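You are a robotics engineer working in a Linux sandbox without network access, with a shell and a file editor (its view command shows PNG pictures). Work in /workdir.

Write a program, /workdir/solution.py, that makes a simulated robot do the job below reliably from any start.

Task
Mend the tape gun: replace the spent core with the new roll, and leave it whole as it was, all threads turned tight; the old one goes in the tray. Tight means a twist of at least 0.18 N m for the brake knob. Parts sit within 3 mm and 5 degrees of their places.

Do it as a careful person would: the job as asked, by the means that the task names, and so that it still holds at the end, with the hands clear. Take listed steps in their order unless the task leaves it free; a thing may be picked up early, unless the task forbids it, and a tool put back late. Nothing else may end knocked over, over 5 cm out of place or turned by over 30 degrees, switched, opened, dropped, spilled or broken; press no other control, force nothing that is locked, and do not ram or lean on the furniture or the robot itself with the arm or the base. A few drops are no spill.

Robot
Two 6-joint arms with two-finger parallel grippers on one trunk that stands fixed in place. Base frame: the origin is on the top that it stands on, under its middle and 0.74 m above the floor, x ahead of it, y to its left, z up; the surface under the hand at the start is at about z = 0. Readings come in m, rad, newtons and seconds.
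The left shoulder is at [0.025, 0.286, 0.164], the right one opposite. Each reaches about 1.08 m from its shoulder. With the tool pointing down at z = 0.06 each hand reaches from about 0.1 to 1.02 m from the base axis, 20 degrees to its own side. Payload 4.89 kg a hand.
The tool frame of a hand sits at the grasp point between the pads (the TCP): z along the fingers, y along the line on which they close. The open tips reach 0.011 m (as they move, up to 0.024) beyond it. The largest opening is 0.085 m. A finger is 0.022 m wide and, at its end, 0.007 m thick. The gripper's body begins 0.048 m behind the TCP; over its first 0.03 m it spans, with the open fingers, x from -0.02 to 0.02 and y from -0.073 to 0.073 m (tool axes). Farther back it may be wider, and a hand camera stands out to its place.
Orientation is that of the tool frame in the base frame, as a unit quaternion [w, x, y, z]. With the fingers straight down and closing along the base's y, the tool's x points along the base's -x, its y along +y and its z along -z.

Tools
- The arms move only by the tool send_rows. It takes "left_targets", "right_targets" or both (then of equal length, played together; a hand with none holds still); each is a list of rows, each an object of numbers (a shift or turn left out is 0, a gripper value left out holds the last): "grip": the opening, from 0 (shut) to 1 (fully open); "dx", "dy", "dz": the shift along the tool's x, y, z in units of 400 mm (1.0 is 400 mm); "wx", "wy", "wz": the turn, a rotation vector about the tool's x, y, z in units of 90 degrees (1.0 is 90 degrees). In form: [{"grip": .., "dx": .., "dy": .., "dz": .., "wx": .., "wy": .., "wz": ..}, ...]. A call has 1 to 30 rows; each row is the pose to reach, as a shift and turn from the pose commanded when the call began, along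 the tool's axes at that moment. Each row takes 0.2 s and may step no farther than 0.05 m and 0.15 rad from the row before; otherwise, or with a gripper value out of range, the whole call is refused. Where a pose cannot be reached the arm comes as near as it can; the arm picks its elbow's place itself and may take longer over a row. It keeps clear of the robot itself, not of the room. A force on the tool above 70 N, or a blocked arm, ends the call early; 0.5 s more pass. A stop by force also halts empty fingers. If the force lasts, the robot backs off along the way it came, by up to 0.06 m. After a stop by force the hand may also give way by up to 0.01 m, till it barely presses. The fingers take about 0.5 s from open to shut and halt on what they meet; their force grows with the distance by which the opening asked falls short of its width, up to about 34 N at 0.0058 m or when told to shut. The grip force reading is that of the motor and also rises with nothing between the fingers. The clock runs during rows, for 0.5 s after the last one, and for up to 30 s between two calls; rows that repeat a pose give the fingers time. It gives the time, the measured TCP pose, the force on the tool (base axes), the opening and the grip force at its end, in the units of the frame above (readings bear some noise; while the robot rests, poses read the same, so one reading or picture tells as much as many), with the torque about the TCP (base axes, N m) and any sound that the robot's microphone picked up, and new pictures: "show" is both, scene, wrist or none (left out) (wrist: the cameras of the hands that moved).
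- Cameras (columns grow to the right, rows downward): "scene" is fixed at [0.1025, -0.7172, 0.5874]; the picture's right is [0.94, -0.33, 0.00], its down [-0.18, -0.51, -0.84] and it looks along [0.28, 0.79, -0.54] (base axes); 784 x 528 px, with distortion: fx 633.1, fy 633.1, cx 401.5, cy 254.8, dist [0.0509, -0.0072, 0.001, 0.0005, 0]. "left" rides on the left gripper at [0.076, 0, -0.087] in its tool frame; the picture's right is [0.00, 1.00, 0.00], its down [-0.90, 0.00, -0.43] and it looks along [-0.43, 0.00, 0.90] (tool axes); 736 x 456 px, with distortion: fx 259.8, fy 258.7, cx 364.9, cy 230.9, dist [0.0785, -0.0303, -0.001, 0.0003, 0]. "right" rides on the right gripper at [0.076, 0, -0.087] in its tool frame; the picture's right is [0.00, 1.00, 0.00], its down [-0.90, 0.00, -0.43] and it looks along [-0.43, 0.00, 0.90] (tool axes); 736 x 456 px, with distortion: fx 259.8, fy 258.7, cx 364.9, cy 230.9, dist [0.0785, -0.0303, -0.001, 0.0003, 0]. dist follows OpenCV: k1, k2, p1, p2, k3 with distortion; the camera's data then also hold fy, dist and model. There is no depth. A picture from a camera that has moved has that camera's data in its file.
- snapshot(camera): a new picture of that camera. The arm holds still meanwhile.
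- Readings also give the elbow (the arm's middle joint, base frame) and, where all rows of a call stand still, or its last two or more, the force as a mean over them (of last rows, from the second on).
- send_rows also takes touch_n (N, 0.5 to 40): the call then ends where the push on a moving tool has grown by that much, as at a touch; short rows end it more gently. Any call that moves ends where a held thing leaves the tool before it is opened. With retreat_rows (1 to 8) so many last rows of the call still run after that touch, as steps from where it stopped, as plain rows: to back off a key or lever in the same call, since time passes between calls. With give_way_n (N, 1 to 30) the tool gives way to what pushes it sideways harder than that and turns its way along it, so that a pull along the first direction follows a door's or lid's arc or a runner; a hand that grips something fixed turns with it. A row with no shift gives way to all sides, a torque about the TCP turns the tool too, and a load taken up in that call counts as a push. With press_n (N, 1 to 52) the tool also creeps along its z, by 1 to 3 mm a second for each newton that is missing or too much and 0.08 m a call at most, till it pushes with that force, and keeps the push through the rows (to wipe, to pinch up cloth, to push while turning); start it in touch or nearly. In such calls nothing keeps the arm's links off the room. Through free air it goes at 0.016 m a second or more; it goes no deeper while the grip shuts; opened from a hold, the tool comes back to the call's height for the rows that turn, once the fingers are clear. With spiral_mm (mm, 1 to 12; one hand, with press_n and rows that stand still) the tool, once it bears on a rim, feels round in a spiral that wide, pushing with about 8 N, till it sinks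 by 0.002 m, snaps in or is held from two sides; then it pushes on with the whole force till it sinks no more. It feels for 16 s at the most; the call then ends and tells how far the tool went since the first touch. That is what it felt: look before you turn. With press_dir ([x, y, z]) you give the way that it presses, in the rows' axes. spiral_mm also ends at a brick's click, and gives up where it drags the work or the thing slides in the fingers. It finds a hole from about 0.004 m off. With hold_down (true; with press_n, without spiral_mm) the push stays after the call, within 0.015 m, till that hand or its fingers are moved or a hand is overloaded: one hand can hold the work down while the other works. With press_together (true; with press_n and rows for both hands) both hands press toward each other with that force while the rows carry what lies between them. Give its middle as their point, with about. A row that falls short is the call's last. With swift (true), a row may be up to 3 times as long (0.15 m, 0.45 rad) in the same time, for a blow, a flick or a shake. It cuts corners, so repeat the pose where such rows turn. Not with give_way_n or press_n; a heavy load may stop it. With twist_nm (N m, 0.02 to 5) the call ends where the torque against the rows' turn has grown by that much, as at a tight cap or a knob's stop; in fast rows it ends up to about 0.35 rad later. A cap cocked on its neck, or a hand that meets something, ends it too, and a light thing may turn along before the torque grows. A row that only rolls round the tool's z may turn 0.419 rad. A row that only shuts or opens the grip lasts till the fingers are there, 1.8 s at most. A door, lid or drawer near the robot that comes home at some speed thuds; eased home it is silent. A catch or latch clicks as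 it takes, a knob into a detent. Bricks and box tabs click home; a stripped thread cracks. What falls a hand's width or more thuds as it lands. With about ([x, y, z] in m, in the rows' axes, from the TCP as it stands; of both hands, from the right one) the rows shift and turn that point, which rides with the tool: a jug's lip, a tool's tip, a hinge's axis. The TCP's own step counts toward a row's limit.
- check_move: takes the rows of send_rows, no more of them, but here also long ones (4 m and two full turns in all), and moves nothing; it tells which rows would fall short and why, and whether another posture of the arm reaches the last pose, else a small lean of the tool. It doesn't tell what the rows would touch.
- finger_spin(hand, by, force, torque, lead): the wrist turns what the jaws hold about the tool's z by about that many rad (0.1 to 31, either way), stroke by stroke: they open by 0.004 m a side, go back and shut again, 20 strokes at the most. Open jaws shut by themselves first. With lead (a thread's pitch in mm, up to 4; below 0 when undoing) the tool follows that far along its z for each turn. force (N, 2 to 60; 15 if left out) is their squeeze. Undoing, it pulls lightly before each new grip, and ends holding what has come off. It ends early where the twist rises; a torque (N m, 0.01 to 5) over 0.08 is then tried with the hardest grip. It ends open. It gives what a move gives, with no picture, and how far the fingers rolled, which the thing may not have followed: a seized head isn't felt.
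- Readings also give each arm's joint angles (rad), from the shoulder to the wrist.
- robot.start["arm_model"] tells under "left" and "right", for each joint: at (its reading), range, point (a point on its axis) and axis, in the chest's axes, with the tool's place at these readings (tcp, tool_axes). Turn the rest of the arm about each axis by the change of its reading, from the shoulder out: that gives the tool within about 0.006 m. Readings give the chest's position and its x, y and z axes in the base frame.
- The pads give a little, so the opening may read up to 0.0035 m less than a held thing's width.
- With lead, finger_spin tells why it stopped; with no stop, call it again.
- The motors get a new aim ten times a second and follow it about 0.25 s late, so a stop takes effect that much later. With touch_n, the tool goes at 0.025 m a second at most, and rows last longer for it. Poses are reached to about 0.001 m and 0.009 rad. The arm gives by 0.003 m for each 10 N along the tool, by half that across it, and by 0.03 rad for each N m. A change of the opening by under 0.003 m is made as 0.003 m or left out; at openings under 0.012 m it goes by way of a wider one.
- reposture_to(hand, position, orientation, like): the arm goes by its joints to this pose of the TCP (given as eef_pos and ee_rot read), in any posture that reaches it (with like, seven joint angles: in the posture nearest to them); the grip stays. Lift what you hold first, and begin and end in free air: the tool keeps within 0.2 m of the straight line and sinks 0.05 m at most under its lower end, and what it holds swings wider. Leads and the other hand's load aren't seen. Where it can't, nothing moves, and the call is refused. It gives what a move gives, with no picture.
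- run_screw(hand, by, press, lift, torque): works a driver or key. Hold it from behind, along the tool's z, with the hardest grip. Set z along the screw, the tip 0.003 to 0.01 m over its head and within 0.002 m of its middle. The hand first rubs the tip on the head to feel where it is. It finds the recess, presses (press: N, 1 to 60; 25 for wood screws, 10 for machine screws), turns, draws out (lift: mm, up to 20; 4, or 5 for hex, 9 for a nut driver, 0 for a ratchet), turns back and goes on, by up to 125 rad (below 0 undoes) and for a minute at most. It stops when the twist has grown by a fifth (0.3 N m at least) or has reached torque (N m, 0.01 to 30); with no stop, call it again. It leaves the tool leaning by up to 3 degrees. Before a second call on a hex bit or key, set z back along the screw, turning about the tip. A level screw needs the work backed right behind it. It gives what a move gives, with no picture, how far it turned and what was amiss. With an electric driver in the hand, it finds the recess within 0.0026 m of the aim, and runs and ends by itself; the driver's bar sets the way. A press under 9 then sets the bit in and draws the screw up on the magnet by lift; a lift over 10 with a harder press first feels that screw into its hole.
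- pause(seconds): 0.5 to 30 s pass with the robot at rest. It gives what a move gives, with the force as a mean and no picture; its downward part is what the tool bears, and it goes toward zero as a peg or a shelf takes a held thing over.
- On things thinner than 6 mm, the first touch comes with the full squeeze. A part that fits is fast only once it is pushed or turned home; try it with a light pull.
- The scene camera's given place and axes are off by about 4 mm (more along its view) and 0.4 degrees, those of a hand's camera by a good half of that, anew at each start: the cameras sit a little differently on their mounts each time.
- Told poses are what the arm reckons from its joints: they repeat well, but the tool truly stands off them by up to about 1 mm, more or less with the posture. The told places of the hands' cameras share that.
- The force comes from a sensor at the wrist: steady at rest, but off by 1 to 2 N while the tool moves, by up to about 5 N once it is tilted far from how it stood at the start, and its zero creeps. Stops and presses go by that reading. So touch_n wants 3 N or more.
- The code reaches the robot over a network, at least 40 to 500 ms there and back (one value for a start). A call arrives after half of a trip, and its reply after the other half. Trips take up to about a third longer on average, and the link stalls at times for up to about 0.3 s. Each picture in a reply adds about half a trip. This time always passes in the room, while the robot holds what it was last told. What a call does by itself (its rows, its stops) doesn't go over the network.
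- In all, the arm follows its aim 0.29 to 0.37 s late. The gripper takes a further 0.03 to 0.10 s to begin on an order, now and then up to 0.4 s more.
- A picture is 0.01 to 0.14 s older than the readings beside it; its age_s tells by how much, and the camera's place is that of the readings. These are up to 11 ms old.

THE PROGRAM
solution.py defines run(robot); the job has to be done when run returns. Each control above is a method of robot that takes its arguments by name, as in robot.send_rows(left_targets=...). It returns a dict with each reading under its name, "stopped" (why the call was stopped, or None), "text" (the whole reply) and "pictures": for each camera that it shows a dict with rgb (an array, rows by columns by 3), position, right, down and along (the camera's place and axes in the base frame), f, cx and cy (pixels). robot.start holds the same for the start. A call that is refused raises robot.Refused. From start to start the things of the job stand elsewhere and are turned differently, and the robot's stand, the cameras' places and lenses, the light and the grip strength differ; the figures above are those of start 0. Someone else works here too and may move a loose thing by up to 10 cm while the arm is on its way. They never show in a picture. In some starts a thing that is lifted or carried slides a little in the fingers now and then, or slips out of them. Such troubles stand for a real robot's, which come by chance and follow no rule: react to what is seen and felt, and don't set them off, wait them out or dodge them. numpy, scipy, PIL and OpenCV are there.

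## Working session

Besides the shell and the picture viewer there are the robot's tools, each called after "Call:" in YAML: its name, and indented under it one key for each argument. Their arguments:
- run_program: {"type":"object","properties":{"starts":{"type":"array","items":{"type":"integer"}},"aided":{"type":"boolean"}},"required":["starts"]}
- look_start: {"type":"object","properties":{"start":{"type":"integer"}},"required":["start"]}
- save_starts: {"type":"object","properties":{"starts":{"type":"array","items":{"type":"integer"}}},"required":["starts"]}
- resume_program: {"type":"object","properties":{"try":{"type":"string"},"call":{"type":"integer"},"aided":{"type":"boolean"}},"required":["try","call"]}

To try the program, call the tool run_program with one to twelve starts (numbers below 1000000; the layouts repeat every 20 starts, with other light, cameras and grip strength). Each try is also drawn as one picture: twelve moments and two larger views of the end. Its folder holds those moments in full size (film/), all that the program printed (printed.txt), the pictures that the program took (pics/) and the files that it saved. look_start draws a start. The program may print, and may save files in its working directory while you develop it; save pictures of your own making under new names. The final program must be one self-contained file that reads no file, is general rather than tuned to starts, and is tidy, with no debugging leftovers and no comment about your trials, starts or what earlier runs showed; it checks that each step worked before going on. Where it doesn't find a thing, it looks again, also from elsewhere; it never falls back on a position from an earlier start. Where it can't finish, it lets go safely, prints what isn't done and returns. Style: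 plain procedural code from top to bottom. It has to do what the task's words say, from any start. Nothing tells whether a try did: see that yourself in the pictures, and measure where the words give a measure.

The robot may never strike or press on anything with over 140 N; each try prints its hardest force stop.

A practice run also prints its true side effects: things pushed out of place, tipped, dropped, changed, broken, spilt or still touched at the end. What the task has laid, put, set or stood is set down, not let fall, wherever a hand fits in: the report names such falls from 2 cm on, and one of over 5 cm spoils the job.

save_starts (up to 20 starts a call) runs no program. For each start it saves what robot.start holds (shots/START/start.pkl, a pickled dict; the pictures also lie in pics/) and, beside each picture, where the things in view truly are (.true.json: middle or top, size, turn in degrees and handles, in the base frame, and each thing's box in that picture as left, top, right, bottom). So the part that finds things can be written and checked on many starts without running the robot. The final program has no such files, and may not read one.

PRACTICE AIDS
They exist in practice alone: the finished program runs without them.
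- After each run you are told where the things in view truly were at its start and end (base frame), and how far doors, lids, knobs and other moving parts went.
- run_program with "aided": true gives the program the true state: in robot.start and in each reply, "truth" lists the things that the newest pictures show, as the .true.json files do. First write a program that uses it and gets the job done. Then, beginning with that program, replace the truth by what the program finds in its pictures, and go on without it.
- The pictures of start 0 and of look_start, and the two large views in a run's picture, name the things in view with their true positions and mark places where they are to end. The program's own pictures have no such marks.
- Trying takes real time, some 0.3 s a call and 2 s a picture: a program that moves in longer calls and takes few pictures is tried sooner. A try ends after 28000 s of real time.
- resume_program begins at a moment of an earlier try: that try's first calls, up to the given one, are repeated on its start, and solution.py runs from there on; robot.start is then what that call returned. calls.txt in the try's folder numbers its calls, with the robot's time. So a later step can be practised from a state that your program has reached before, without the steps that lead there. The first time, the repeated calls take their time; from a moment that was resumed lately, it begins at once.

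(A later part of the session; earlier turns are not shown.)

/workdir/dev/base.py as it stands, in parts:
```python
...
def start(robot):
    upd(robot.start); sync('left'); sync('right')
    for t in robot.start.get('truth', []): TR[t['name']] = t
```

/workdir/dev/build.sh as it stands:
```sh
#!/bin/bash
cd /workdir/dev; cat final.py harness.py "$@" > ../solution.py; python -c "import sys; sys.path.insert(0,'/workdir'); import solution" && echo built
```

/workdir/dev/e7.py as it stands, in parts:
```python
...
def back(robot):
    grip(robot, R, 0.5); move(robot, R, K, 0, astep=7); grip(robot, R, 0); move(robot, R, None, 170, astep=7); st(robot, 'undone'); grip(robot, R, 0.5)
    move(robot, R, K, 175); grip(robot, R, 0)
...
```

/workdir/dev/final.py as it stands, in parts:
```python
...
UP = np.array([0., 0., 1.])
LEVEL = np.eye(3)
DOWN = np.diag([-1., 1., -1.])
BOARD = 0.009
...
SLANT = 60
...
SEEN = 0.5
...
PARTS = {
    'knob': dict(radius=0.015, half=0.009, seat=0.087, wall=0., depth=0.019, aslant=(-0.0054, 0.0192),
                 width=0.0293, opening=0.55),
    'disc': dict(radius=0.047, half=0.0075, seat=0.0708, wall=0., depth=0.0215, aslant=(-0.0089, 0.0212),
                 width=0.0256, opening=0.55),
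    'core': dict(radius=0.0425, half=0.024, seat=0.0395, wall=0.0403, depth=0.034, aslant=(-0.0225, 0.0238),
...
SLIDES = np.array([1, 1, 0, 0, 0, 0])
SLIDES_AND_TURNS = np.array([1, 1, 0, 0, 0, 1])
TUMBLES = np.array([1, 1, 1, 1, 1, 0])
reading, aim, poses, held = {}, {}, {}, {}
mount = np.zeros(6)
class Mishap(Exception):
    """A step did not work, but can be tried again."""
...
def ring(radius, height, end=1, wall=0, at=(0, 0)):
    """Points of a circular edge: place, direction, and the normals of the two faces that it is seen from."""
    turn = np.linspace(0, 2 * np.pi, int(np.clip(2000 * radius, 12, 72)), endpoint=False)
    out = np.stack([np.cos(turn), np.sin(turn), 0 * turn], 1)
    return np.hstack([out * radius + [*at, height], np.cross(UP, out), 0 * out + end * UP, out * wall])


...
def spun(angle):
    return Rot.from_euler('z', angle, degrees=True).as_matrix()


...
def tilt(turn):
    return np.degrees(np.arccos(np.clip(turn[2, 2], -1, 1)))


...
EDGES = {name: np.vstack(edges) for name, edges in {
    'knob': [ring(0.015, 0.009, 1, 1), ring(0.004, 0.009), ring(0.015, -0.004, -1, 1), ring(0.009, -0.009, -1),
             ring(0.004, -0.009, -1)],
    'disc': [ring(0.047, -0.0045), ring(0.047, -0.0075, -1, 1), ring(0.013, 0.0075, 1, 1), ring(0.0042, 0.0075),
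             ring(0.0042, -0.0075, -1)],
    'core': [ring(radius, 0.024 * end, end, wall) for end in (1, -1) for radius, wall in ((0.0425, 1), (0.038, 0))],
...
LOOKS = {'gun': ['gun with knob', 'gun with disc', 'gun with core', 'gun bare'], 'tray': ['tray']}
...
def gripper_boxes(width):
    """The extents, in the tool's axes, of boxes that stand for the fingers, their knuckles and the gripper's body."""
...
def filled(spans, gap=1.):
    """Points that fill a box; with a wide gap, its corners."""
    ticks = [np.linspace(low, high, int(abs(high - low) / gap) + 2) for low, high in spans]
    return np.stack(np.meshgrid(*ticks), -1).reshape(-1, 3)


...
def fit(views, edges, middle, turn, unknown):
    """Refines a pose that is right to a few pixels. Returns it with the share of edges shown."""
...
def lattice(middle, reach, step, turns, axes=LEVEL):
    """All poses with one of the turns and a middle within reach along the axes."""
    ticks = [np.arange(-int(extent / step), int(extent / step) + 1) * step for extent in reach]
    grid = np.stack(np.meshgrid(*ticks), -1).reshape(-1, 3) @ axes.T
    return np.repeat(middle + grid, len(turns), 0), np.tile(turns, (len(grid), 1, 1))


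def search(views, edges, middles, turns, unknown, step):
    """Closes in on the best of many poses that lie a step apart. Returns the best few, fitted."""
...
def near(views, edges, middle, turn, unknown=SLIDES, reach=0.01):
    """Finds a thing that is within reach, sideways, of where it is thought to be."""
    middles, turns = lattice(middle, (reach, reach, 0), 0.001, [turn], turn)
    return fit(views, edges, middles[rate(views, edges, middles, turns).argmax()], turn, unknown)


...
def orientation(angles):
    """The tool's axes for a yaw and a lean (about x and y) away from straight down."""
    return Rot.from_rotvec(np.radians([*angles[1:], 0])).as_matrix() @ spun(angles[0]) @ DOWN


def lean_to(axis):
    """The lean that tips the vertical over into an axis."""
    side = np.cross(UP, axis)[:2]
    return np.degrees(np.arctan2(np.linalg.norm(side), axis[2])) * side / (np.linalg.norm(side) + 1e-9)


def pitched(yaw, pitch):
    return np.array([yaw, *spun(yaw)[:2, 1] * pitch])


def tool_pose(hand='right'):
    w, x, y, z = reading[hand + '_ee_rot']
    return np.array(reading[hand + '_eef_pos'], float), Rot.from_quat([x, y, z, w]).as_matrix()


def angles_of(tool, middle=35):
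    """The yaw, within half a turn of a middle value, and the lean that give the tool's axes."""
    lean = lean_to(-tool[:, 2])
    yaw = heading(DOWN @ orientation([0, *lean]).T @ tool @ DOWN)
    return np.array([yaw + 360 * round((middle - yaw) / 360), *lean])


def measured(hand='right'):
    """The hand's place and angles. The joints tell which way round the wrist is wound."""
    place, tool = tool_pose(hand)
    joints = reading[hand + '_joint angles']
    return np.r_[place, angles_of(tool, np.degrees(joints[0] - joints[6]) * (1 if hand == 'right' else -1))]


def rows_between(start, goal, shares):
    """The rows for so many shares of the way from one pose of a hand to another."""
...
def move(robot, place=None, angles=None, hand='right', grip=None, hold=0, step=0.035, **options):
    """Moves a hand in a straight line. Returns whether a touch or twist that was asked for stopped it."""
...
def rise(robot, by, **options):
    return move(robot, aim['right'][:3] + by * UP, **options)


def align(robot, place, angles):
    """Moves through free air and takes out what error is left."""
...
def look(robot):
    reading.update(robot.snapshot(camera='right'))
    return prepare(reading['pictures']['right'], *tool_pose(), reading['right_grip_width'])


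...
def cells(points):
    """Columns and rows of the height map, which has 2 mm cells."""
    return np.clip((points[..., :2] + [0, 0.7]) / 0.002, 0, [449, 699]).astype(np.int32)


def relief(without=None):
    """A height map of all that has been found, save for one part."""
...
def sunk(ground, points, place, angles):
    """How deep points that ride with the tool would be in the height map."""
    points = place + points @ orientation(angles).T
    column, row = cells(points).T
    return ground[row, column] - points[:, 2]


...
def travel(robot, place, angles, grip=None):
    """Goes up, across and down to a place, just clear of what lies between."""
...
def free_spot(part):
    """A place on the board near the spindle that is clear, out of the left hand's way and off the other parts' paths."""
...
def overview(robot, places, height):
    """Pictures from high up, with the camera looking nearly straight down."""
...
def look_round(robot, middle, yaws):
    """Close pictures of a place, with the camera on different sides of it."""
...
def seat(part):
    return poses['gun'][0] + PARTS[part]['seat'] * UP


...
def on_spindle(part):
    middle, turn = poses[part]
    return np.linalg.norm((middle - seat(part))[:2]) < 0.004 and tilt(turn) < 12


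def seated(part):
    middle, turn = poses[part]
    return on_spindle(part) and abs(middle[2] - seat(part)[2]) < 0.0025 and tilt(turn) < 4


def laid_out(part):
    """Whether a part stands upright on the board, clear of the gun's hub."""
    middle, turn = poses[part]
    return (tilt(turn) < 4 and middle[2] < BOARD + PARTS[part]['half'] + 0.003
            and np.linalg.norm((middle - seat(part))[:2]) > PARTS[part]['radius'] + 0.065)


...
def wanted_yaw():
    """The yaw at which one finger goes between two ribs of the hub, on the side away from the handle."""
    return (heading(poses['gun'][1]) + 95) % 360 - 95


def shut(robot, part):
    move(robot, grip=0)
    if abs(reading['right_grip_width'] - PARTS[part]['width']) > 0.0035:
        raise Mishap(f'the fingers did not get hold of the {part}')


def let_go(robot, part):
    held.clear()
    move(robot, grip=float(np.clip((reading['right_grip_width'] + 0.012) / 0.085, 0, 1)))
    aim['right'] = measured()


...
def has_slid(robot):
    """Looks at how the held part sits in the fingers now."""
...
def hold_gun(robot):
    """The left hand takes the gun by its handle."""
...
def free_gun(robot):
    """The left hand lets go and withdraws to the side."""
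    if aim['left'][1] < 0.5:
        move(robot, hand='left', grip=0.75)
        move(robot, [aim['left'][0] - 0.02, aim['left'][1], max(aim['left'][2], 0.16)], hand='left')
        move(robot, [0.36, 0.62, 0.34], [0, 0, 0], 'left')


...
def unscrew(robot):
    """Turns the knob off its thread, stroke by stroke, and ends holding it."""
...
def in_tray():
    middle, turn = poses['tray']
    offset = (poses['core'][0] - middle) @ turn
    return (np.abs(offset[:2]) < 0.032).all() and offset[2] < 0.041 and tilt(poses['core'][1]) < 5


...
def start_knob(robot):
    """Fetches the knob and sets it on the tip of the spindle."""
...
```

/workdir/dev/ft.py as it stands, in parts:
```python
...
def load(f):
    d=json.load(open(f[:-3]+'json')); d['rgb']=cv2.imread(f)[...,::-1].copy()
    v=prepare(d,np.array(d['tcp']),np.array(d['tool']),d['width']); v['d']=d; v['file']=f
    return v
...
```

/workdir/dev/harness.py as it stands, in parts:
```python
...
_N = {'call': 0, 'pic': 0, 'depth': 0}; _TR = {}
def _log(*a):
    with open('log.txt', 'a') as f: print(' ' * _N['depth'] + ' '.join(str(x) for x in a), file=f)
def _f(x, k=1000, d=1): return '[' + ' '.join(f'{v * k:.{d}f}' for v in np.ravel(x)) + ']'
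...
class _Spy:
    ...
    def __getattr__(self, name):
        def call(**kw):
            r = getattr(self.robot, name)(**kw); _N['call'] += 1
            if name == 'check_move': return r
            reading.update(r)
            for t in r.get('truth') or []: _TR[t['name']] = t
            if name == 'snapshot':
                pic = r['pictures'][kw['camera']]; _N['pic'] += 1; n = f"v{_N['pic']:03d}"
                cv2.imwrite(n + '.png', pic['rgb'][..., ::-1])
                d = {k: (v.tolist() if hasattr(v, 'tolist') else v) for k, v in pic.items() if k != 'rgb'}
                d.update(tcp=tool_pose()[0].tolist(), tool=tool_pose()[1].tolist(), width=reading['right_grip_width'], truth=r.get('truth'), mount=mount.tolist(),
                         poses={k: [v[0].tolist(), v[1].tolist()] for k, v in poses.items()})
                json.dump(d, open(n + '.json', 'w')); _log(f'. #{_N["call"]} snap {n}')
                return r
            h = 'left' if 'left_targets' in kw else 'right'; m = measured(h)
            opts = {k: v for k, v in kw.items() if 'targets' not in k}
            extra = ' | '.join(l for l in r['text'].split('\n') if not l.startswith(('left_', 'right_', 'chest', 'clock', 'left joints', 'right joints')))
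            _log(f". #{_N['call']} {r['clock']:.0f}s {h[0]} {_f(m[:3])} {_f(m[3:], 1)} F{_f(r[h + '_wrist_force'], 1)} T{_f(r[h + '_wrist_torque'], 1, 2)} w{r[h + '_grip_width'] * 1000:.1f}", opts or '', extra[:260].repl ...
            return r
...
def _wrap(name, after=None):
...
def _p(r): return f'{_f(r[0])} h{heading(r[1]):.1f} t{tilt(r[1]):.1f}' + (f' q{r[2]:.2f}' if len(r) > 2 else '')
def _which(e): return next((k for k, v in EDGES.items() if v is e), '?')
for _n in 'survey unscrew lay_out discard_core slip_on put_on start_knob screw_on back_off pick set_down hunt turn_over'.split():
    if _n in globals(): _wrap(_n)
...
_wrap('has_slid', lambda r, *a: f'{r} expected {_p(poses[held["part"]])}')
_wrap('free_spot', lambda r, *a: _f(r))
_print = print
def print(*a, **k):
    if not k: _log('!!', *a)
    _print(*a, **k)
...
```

```bash
cd /workdir; cat > dev/ed.py <<'E'
import re
class Ed:
    def __init__(self, f='/workdir/dev/final.py'): self.f=f; self.s=open(f).read()
    def rep(self,a,b,n=1):
        assert self.s.count(a)==n,(self.s.count(a),a)
        self.s=self.s.replace(a,b)
    def func(self,name,new):
        s=self.s
        m=re.search(r'^def '+name+r'\(.*?(?=^def |^# -----|\Z)',s,re.S|re.M)
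        assert m,name
        self.s=(s[:m.start()]+(new.strip('\n')+'\n\n\n' if new.strip() else '')+s[m.end():]).rstrip('\n')+'\n'
    def save(self): open(self.f,'w').write(self.s)
E
cd dev; python - <<'E'
from ed import Ed
e=Ed()
e.rep("""        'leaflet': [(BOARD + 1.4""","""        'obstacle': [(0.06, ring(0.06, 0)[:, :2])],
        'leaflet': [(BOARD + 1.4""")
e.func('hand_points','''
def hand_points(width):
    """Points, in the tool's axes, that fill the gripper, its camera and the wrist."""
    behind = [((-0.04, 0.04), (-0.04, 0.04), (-0.16, -0.075)), ((0.04, 0.1), (-0.03, 0.03), (-0.12, -0.072)),
              ((-0.05, 0.05), (-0.05, 0.05), (-0.2, -0.17))]
    return np.vstack([filled(spans, 0.006) for spans in gripper_boxes(width)] + [filled(spans, 0.012) for spans in behind])
''')
e.func('roomiest','''
def roomiest(robot, part, choices, wanted):
    """Of choices that begin with the tool's place and angles and a cost, the best that the arm reaches.

    Best is what leaves the open hand room, leans least and is nearest to the wanted yaw."""
    ground, hand = relief(part), hand_points(0.085 * PARTS[part]['opening'])

    def cost(choice):
        place, angles, own = choice[:3]
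        return (own + np.maximum(sunk(ground, hand, place, angles) + 0.002, 0).sum()
                + 1e-3 * np.hypot(*angles[1:]) + 1e-4 * abs(angles[0] - wanted))

    for choice in sorted((c for c in choices if -95 < c[1][0] < 165 and np.hypot(*c[1][1:]) < SLANT + 5), key=cost):
        rows = rows_between(aim['right'], np.r_[choice[0], choice[1]], np.arange(1, 9) / 8)
        if 'right hand would fall short' not in robot.check_move(right_targets=rows):
            return choice
    raise Mishap(f'the hand finds no way to hold the {part}')
''')
e.rep("(0.22, 0.26, 0), 0.005","(0.171, 0.3, 0), 0.005")

e.func('spot_on_board','''
def spot_on_board(views, name, edges, height, headings):
    """Searches pictures from high up for a thing that stands on the board. Returns whether it is there."""
    turns = [spun(angle) for angle in headings]
    unknown, step = (SLIDES_AND_TURNS, 0.012) if len(turns) > 1 else (SLIDES, 0.006)
    *pose, shown = search(views, edges, *lattice([0.42, 0, height], (0.28, 0.56, 0), step, turns), unknown, step)[0]
    if shown > SEEN:
        poses[name] = tuple(pose)
    return shown > SEEN
''')
e.func('find_stand','''
def stands_at(views, name, place, swing):
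    """Measures the gun or the tray in close pictures. Returns whether it stands about at a place."""
    turns = [poses[name][1] @ spun(angle) for angle in range(-swing, swing + 1, 2)]
    tried = lattice([*place[:2], 0], (0.02, 0.02, 0), 0.004, turns)
    *pose, shown = max((search(views, EDGES[model], *tried, SLIDES_AND_TURNS, 0.004)[0] for model in LOOKS[name]),
                       key=lambda found: found[2])
    if shown > 0.9 * SEEN:
        for part in [part for part in PARTS if name == 'gun' and on_spindle(part)]:
            poses[part] = poses[part][0] + pose[0] - poses[name][0], poses[part][1]
        poses[name] = tuple(pose)
    return shown > 0.9 * SEEN


def find_stand(robot, name):
    """Measures where the gun or the tray stands now. Returns the close pictures."""
    for places in ([(0.43, -0.15), (0.43, 0.15)], [(0.46, 0.25), (0.36, 0), (0.46, -0.3)], None):
        views = look_round(robot, poses[name][0], (0, 80))
        if stands_at(views, name, poses[name][0], 12):
            return views
        if places:
            views = overview(robot, places, 0.35)
            any(spot_on_board(views, name, EDGES[model], 0, range(0, 360, 8)) for model in LOOKS[name])
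    raise Mishap(f'the {name} was not found')
''')
e.func('measure','''
def measure(views, part, middle, turn):
    """Fits the pose of a part that is about where it is thought to be, whichever way up."""
    tried = [(middle, turn)]
    if part == 'knob':
        tried.append((middle + 0.005 * turn[:, 2], turn @ DOWN))
    middle, turn, shown = max((fit(views, EDGES[part], *near(views, EDGES[part], *pose, reach=0.012)[:2], TUMBLES)
                               for pose in tried), key=lambda found: found[2])
    return middle, turn @ DOWN if PARTS[part]['wall'] and turn[2, 2] < 0 else turn, shown


def confirm(robot, part, middle, turn, views=None):
    """Looks closely at a part, and at the gun if that may carry it. Returns whether the part is there."""
    views = views or look_round(robot, middle, (0, 80))
    middle, turn, shown = measure(views, part, middle, turn)
    if shown < SEEN:
        return False
    if -0.0015 < middle[2] - seat(part)[2] < 0.012 and tilt(turn) < 12:
        stands_at(views, 'gun', middle, 12 if np.linalg.norm((middle - seat(part))[:2]) < 0.004 else 40)
    height = seat(part)[2] if np.linalg.norm((middle - seat(part))[:2]) < 0.004 else BOARD + PARTS[part]['half']
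    if abs(middle[2] - height) < 0.002 and tilt(turn) < (8 if part == 'knob' else 2.5):
        middle, turn, _ = fit(views, EDGES[part], np.array([*middle[:2], height]), LEVEL, SLIDES)
    poses[part] = middle, turn
    return True
''')
e.func('hunt','''
def hunt(robot, part, centre):
    """Searches a piece of the board for a part that may lie any way up. Returns its likeliest poses."""
    spec = PARTS[part]
    places = [centre[:2] + shift for shift in ((-0.1, 0), (-0.02, -0.09), (0.03, 0), (-0.02, 0.09))]
    views = overview(robot, np.clip(places, (0.25, -0.5), (0.5, 0.4)), 0.22)
    step = 0.005 if part == 'knob' else 0.01
    spread = np.arange(0.5, 60 if part == 'knob' else 300)
    heights, rounds = 1 - 2 * spread / len(spread), 2.4 * spread
    axes = np.stack([np.cos(rounds) * np.sqrt(1 - heights ** 2), np.sin(rounds) * np.sqrt(1 - heights ** 2), heights], 1)
    turns = [orientation([0, *lean_to(axis)]) @ DOWN for axis in axes if axis[2] > 0 or not spec['wall']]
    middles, turns = lattice([*centre[:2], 0.06], (0.13, 0.13, 0.051), step, turns)
    column, row = cells(middles).T
    lowest = middles[:, 2] - np.abs(turns[:, 2, 2]) * spec['half'] - np.hypot(*turns[:, 2, :2].T) * spec['radius']
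    support = cv2.dilate(relief(part), np.ones((int(1000 * spec['radius']) + 11,) * 2))[row, column]
    rests = (lowest > -step) & (lowest < support + step)
    likeliest = []
    for middle, turn, shown in search(views, EDGES[part], middles[rests], turns[rests], TUMBLES, step):
        if shown > 0.7 * SEEN and all(np.linalg.norm(middle - other) > 0.01 for other, _ in likeliest):
            likeliest.append((middle, turn))
    return likeliest[:3]
''')
e.func('find','''
def find(robot, part, views=None):
    """Measures where a part is now: first where it should be, then round about, then all over the board."""
    if not confirm(robot, part, *poses[part], views):
        for centre in [poses[part][0], *[poses['gun'][0] + [x, y, 0] for y in (0, -0.22, 0.22, -0.4) for x in (-0.14, 0.02)]]:
            if any(confirm(robot, part, *pose) for pose in hunt(robot, part, centre)):
                return
        raise Mishap(f'the {part} was not found')
''')
e.func('yaws_round','')
e.func('pick','''
def grasps(part):
    """The ways to hold a part: the tool's place and angles, a cost, and the part's pose in the tool's axes.

    The knob and the disc are taken by the middle, the core and the roll by the wall. The hand comes along
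    the axis, or aslant where the part has fallen over, so that the wrist can give it a quarter turn."""
    spec = PARTS[part]
    middle, turn = poses[part]
    ways = [(0, 1, 0.)]
    if tilt(turn) > 30:
        ways += [(SLANT, 1, 0.06)] + [(SLANT, -1, 0.06 if spec['wall'] else 0.2)] * (part != 'disc')
    for slant, end, cost in ways:
        upright = orientation([0, *lean_to(end * turn[:, 2])]) @ DOWN
        x, z = spec['aslant'] if slant else (0, spec['depth'])
        for side in (1, -1) if spec['wall'] and not laid_out(part) else (1,):
            for yaw in wanted_yaw() + np.arange(0, 360, 10):
                tool, offset = upright @ orientation(pitched(yaw, slant)), np.array([x, side * spec['wall'], z])
                yield middle - tool @ offset, angles_of(tool), cost, offset, tool.T @ (upright if spec['wall'] else turn)


def pick(robot, part):
    """Grasps a part, after a last look at it from just above."""
    middle, turn = poses[part]
    place, angles, _, offset, turned = roomiest(robot, part, grasps(part), wanted_yaw())
    inward = orientation(angles)[:, 2]
    travel(robot, place - 0.035 * inward, angles, grip=PARTS[part]['opening'])
    now, _, shown = near([look(robot)], EDGES[part], middle, turn, reach=0.006)
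    if shown < 0.8 * SEEN:
        raise Mishap(f'the {part} is no longer where it was')
    if tilt(turn) < 30:
        place = place + (now - middle) * (0.5 if np.linalg.norm(now - middle) < 0.002 else 1)
    align(robot, place - 0.035 * inward, angles)
    move(robot, place, touch_n=5)
    short = (place - tool_pose()[0]) @ inward
    if short > 0.006:
        raise Mishap(f'the fingers met something on the way to the {part}')
    shut(robot, part)
    held.update(part=part, middle=offset + [0, 0, short], turn=turned)
''')
e.rep('''    slid = (abs(shift @ [0.8, 0, 0.6]) > 0.0022 or np.linalg.norm(shift) > 0.0055
            or tilt(turn.T @ turned) > (10 if part == 'knob' else 3.5))
''','''    most_shift, most_turn = (0.01, 12) if part == 'knob' else (0.0035, 3.5)
    slid = abs(shift @ [0.8, 0, 0.6]) > 0.0022 or np.linalg.norm(shift) > most_shift or tilt(turn.T @ turned) > most_turn
''')
e.func('bring','''
def bring(robot, foot, above, wanted):
    """Carries the held part to so far above a place for its foot. Returns the tool's pose for that place.

    The part ends upright or, where the hand has it by its underside, on its side."""
    spec, up = PARTS[held['part']], held['turn'][:, 2]
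    middle = foot + spec['half'] * UP
    if up[2] > 0:
        middle, up = foot + spec['radius'] * UP, (up[2] * up - UP) / np.hypot(*up[:2])
    turns = [[yaw, *-lean_to(orientation([yaw, 0, 0]) @ up)] for yaw in wanted + np.arange(-360, 361, 10)]
    choices = [(middle - orientation(angles) @ held['middle'], angles, 0) for angles in turns]
    place, angles, _ = roomiest(robot, held['part'], choices, wanted if tilt(DOWN @ held['turn']) < 30 else -SLANT)
    travel(robot, place + above * UP, angles)
    return place, angles
''')
e.func('set_down','''
def set_down(robot, spot):
    """Lowers the held part until it stands at a spot, and lets go."""
    part = held['part']
    place, _ = bring(robot, spot, 0.052, aim['right'][3])
    if not move(robot, place - 0.014 * UP, touch_n=4):
        raise Mishap(f'nothing took the weight of the {part}')
    if tool_pose()[0][2] > place[2] + 0.016:
        poses['obstacle'] = spot, LEVEL
        raise Mishap(f'something is in the way of the {part}')
    let_go(robot, part)
    rise(robot, 0.035)
''')
e.rep("def let_go(robot, part):","def let_go(robot):")
e.s=e.s.replace("let_go(robot, part)","let_go(robot)").replace("let_go(robot, 'knob')","let_go(robot)")
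e.func('pull_holds','''
def pull_holds(robot, by, rest):
    """Lifts the gripped knob a little and tells whether the thread holds it back."""
    rise(robot, by, hold=4)
    return reading['right_wrist_force'][2] < rest - 2.5
''')
e.rep('''    travel(robot, middle + 0.045 * UP, [-105, 0, 0], grip=0.5)
    rest = reading['right_wrist_force'][2]
    for _ in range(14):
        place = middle + PARTS['knob']['depth'] * UP
        align(robot, [*place[:2], aim['right'][2]], [-105, 0, 0])
''','''    travel(robot, middle + 0.045 * UP, [183, 0, 0], grip=0.5)
    for _ in range(14):
        place = middle + PARTS['knob']['depth'] * UP
        move(robot, hold=3)
        rest = reading['right_wrist_force'][2]
        move(robot, angles=[-105, *aim['right'][4:]])
        align(robot, [*place[:2], aim['right'][2]], [-105, 0, 0])
''')
e.rep('''turn=DOWN, rest=rest)
            if not pull_holds(robot, 0.003) and not pull_holds(robot, 0.004):''','''turn=DOWN)
            if not pull_holds(robot, 0.003, rest) and not pull_holds(robot, 0.004, rest):''')
e.rep('''        let_go(robot)
        move(robot, angles=[-105, *aim['right'][4:]])
    raise Mishap('the knob does not come off')''','''        let_go(robot)
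    raise Mishap('the knob does not come off')''')
e.func('lay_out','''
def lay_out(robot, part):
    """Leaves a part that has just been measured standing upright on the board. Turning it over takes two goes."""
    for _ in range(3):
        if laid_out(part):
            return
        if part == 'knob' and on_spindle(part):
            unscrew(robot)
        else:
            free_gun(robot)
            pick(robot, part)
        set_down(robot, free_spot(part))
        free_gun(robot)
        find(robot, part)
    if not laid_out(part):
        raise Mishap(f'the {part} does not stand upright on the board')


def take_off(robot, part):
    find(robot, part)
    lay_out(robot, part)
''')
e.rep("lattice(hub * [1, 1, 0], (0.171","lattice([*hub[:2], BOARD], (0.171")
e.rep("free_spot(held['part']) + BOARD * UP","free_spot(held['part'])")
e.func('discard_core','''
def discard_core(robot):
    """Stands the spent core in the tray."""
    find_stand(robot, 'tray')
    find(robot, 'core')
    if tilt(poses['core'][1]) > 30:
        lay_out(robot, 'core')
    if not in_tray():
        pick(robot, 'core')
        set_down(robot, poses['tray'][0] + 0.013 * UP)
        find(robot, 'core', find_stand(robot, 'tray'))
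    if not in_tray():
        raise Mishap('the core does not stand in the tray')
''')
e.func('slip_on','''
def slip_on(robot, part, rim):
    """Lowers the held part over the spindle, feeling for the way where it bears on a rim so far above its seat."""
    foot = seat(part) - PARTS[part]['half'] * UP
    place, angles = bring(robot, foot, rim + 0.008, wanted_yaw())
    if has_slid(robot):
        place, angles = bring(robot, foot, rim + 0.008, wanted_yaw())
    align(robot, place + (rim + 0.008) * UP, angles)
    for attempt in range(3):
        if attempt == 2:
            move(robot, hold=3, press_n=6, spiral_mm=5)
        move(robot, [*aim['right'][:2], place[2] - 0.006], touch_n=5)
        if tool_pose()[0][2] < place[2] + 0.008:
            let_go(robot)
            rise(robot, 0.035)
            return
    raise Mishap(f'the {part} does not go on')
''')
e.func('put_on','''
def put_on(robot, part, rim):
    """Seats the roll or the disc on the gun."""
    find(robot, part)
    if not seated(part):
        lay_out(robot, part)
        find_stand(robot, 'gun')
        pick(robot, part)
        slip_on(robot, part, rim)
        find(robot, part)
    if not seated(part):
        raise Mishap(f'the {part} does not sit in its place')
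''')
e.rep("find_stand(robot, 'gun', EDGES['gun with disc'])","find_stand(robot, 'gun')")
e.rep('''    if on_spindle('knob'):
        hold_gun(robot)
        find(robot, 'knob')
    if not on_spindle('knob'):
        start_knob(robot)
        find(robot, 'knob')
''','''    find(robot, 'knob')
    if on_spindle('knob'):
        hold_gun(robot)
    else:
        start_knob(robot)
    find(robot, 'knob')
''')
e.func('back_off','''
def back_off(robot):
    """Puts down what the right hand holds, and takes both hands away from the work."""
    for _ in range(3):
        try:
            if held:
                set_down(robot, free_spot(held['part']))
        except Mishap as mishap:
            print(f'While putting a part down, {mishap}.')
    let_go(robot)
    move(robot, [*aim['right'][:2], max(aim['right'][2], 0.22)])
    free_gun(robot)


def get_ready(robot):
    """Raises both hands and takes the left one out of the way."""
    for hand in aim:
        move(robot, [*aim[hand][:2], 0.38], hand=hand)
    free_gun(robot)
''')
e.rep('''    for hand in aim:
        move(robot, [*aim[hand][:2], 0.38], hand=hand)
    free_gun(robot)
    steps = [('find the things', survey),
             ('take the knob off', lay_out, 'knob'),
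             ('take the disc off', lay_out, 'disc'),
''','''    steps = [('raise the hands', get_ready),
             ('find the things', survey),
             ('take the knob off', take_off, 'knob'),
             ('take the disc off', take_off, 'disc'),
''')
e.rep("put_on, 'roll', 'gun bare', 'gun with core', 0.048","put_on, 'roll', 0.048")
e.rep("put_on, 'disc', 'gun with core', 'gun with disc', 0.029","put_on, 'disc', 0.029")
e.save()
E
sed -i "s/'survey unscrew lay_out/'survey unscrew take_off confirm lay_out/" harness.py
python - <<'E'
s=open('/workdir/dev/harness.py').read()
s=s.replace("_wrap('free_spot'","_wrap('stands_at', lambda r, v, n, *a: f'{r} {_p(poses[n])}')\n_wrap('roomiest', lambda r, *a: f'{_f(r[0])} {_f(r[1], 1)} {r[2]}')\n_wrap('free_spot'")
s=s.replace("""            r = getattr(self.robot, name)(**kw); _N['call'] += 1
            if name == 'check_move': return r""","""            r = getattr(self.robot, name)(**kw); _N['call'] += 1
            if name == 'check_move':
                if 'every row' not in r['text']: _log('. check', r['text'][:100])
                return r""")
open('/workdir/dev/harness.py','w').write(s)
E
python -m pyflakes final.py; grep -n "part = held\['part'\]" final.py; cat /workdir/runs/015_start110/calls.txt | sed -n 95,104p | cut -c1-120
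```

```text
748:    part = held['part']
95 169.7 s send_rows
96 174.1 s send_rows
97 175.2 s send_rows
98 178.6 s send_rows
99 181.6 s send_rows
100 181.7 s check_move
101 181.8 s check_move
102 181.9 s check_move
103 182.0 s check_move
104 182.1 s check_move
python3.13: No module named pyflakes
```

```bash
cd /workdir; cat > dev/mk.py <<'E'
import json,sys
d=json.load(open(sys.argv[1]))
print(f"""
def _state(robot):
    reading.update(robot.start); aim.update(left=measured('left'), right=measured('right'))
    mount[:] = {d['mount']}
    for k, v in {d['poses']}.items(): poses[k] = np.array(v[0]), np.array(v[1])
""")
E
python dev/mk.py runs/014_start110/v011.json > dev/x3.py; cat >> dev/x3.py <<'E'
def _fake(part):
    m, t = poses[part]
    poses[part] = m + (0.005 if part == 'knob' else 0) * t[:, 2] * 0, t @ DOWN
def _x(robot):
    _state(robot)
    find(robot, 'knob')
    for i in range(2):
        _fake('knob'); pick(robot, 'knob'); set_down(robot, free_spot('knob')); 
        m, t = poses['knob']; poses['knob'] = m, t @ DOWN
        find(robot, 'knob')
        _log('## truth', _TR['brake knob'])
    poses['knob'] = poses['knob'][0] + [0.03, -0.04, 0.09], LEVEL
    take_off(robot, 'knob')
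    _log('## truth', _TR['brake knob'])
def run(robot):
    try: _x(_Spy(robot))
    except Exception: _log(traceback.format_exc())
E
dev/build.sh x3.py
```

```text
built
```

Call:
resume_program:
  try: "014_start110"
  call: 98
  aided: true

```text
start 110: the program ran to its end; ended at 194 s after 12 calls; force stops 0; side effects: reload knob is still touched; picture: runs/016_start110/film.png
truly, at the start (base frame, m): new roll middle [0.407, -0.3, 0.033], turned 121.0 degrees; keeper disc middle [0.407, 0.02, 0.071], turned 80.0 degrees; brake knob middle [0.407, 0.02, 0.087], turned 80.0 degrees; spent core middle [0.407, 0.02, 0.04], turned 80.0 degrees; reload scrap top [0.352, 0.29, 0.013], turned -90.0 degrees; leaflet middle [0.603, 0.0, 0.142], turned -90.0 degrees; tray middle [0.352, 0.29, 0.024], turned -90.0 degrees; green tape gun middle [0.335, 0.071, 0.05], turned 80.0 degrees; tape gun kit board middle [0.432, 0.0, 0.005], turned -90.0 degrees
truly, at the end (base frame, m): new roll middle [0.407, -0.3, 0.033], turned 121.0 degrees; keeper disc middle [0.408, 0.021, 0.071], turned 81.0 degrees; brake knob middle [0.449, -0.08, 0.018], turned -160.0 degrees; spent core middle [0.408, 0.021, 0.04], turned 81.0 degrees; reload scrap top [0.352, 0.29, 0.013], turned -90.0 degrees; tape gun kit board middle [0.432, 0.0, 0.005], turned -90.0 degrees; leaflet middle [0.603, 0.0, 0.142], turned -90.0 degrees; green tape gun middle [0.335, 0.071, 0.05], turned 81.0 degrees; tray middle [0.352, 0.29, 0.024], turned -90.0 degrees
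```

```bash
cd /workdir; cut -c1-190 runs/016_start110/log.txt
```

```text
> confirm(knob)
 . #1 180s r [447.4 -79.9 135.0] [80.0 0.2 -0.0] F[-0.1 0.4 -0.1] T[-0.05 0.01 -0.01] w68.8  
 . #2 snap v001
 . #3 182s r [447.9 -79.6 134.7] [0.0 -0.1 -0.1] F[0.0 0.5 -0.3] T[-0.09 0.02 0.01] w68.8  
 . #4 snap v002
 = near() knob [448.7 -80.7 17.3] h163.1 t0.2 q0.88 
 = near() knob [448.7 -80.7 22.3] h-16.9 t179.8 q0.63 
 = measure(knob) [448.8 -80.7 16.7] h163.1 t2.2 q0.89 TRUE [449 -80 18] y-160 t0 
> pick(knob)
 = roomiest(knob) [448.6 -83.1 36.9] [80.1 7.0 -0.4] 0.0 
 . #6 186s r [448.9 -87.4 135.1] [80.2 7.1 -0.4] F[-0.1 -0.1 -0.3] T[0.03 -0.01 0.00] w46.6  
 . #7 187s r [449.0 -87.6 71.5] [80.1 7.1 -0.5] F[-0.3 -0.1 0.0] T[0.01 -0.03 0.01] w46.6  
 . #8 snap v003
 = near() knob [449.2 -76.8 18.0] h180.0 t180.0 q0.52 
 . #9 188s r [449.0 -87.6 71.7] [80.1 7.2 -0.5] F[-0.1 0.1 0.2] T[-0.01 0.00 0.02] w46.6  
 . #10 190s r [448.4 -86.6 71.8] [80.1 6.8 -0.1] F[-0.2 -0.4 -0.1] T[0.07 -0.01 0.03] w46.6  
 . #11 192s r [448.3 -83.0 37.1] [80.1 6.8 -0.1] F[-0.4 -0.2 -0.2] T[0.04 -0.06 0.03] w46.6 {'touch_n': 5} 
 . #12 194s r [448.3 -83.1 37.0] [80.1 6.7 -0.2] F[-0.3 -0.4 -0.1] T[0.05 -0.06 0.03] w29.6  
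= free_spot(knob) [447.2 -80.3 9.0] 
> set_down()
Traceback (most recent call last):
  File "solution.py", line 1083, in run
    try: _x(_Spy(robot))
         ~~^^^^^^^^^^^^^
  File "solution.py", line 1075, in _x
    _fake('knob'); pick(robot, 'knob'); set_down(robot, free_spot('knob'));
                                        ~~~~~~~~^^^^^^^^^^^^^^^^^^^^^^^^^^
  File "solution.py", line 1036, in g
    try: r = f(*a, **k)
             ~^^^^^^^^^
  File "solution.py", line 749, in set_down
    place, _ = bring(robot, spot, 0.052, aim['right'][3])
               ~~~~~^^^^^^^^^^^^^^^^^^^^^^^^^^^^^^^^^^^^^
  File "solution.py", line 741, in bring
    place, angles, _ = roomiest(robot, held['part'], choices, wanted if tilt(DOWN @ held['turn']) < 30 else -SLANT)
                       ~~~~~~~~^^^^^^^^^^^^^^^^^^^^^^^^^^^^^^^^^^^^^^^^^^^^^^^^^^^^^^^^^^^^^^^^^^^^^^^^^^^^^^^^^^^^
  File "solution.py", line 1036, in g
    try: r = f(*a, **k)
             ~^^^^^^^^^
  File "solution.py", line 458, in roomiest
    raise Mishap(f'the hand finds no way to hold the {part}')
<run_path>.Mishap: the hand finds no way to hold the knob
```

```bash
cd /workdir/dev; python - <<'E'
from ed import Ed
e=Ed()
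e.rep('''    side = np.cross(UP, axis)[:2]
    return np.degrees(np.arctan2(np.linalg.norm(side), axis[2])) * side / (np.linalg.norm(side) + 1e-9)''','''    side = np.arctan2(axis[0], -axis[1])
    return np.degrees(np.arctan2(np.hypot(*axis[:2]), axis[2])) * np.array([np.cos(side), np.sin(side)])''')
e.rep("if abs(middle[2] - height) < 0.002 and","if abs(middle[2] - height) < 0.0025 and")
e.save()
E
python - <<'E'
import sys; sys.path.insert(0,'/workdir/dev')
from final import *
for a in ([0.3,0.2,0.9],[0,0,-1],[-0.5,0.1,-0.4],[0,0,1]):
    a=np.array(a,float);a/=np.linalg.norm(a); print(a, (orientation([0,*lean_to(a)])@DOWN)[:,2])
E
cd ..; dev/build.sh x3.py
```

```text
[0.30942637 0.20628425 0.92827912] [0.30942637 0.20628425 0.92827912]
[ 0.  0. -1.] [ 1.49975978e-32  1.22464680e-16 -1.00000000e+00]
[-0.77151675  0.15430335 -0.6172134 ] [-0.77151675  0.15430335 -0.6172134 ]
[0. 0. 1.] [0. 0. 1.]
built
```

Call:
resume_program:
  try: "014_start110"
  call: 98
  aided: true

```text
start 110: the program ran to its end; ended at 470 s after 153 calls; force stops 0; side effects: none; picture: runs/017_start110/film.png
truly, at the start (base frame, m): new roll middle [0.407, -0.3, 0.033], turned 121.0 degrees; keeper disc middle [0.407, 0.02, 0.071], turned 80.0 degrees; brake knob middle [0.407, 0.02, 0.087], turned 80.0 degrees; spent core middle [0.407, 0.02, 0.04], turned 80.0 degrees; reload scrap top [0.352, 0.29, 0.013], turned -90.0 degrees; leaflet middle [0.603, 0.0, 0.142], turned -90.0 degrees; tray middle [0.352, 0.29, 0.024], turned -90.0 degrees; green tape gun middle [0.335, 0.071, 0.05], turned 80.0 degrees; tape gun kit board middle [0.432, 0.0, 0.005], turned -90.0 degrees
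truly, at the end (base frame, m): new roll middle [0.407, -0.3, 0.033], turned 121.0 degrees; keeper disc middle [0.408, 0.021, 0.071], turned 81.0 degrees; brake knob middle [0.448, -0.081, 0.018], turned -149.0 degrees; spent core middle [0.408, 0.021, 0.04], turned 81.0 degrees; reload scrap top [0.352, 0.29, 0.013], turned -90.0 degrees; tape gun kit board middle [0.432, 0.0, 0.005], turned -90.0 degrees; leaflet middle [0.604, 0.0, 0.142], turned -90.0 degrees; green tape gun middle [0.335, 0.071, 0.05], turned 81.0 degrees; tray middle [0.352, 0.29, 0.024], turned -90.0 degrees
```

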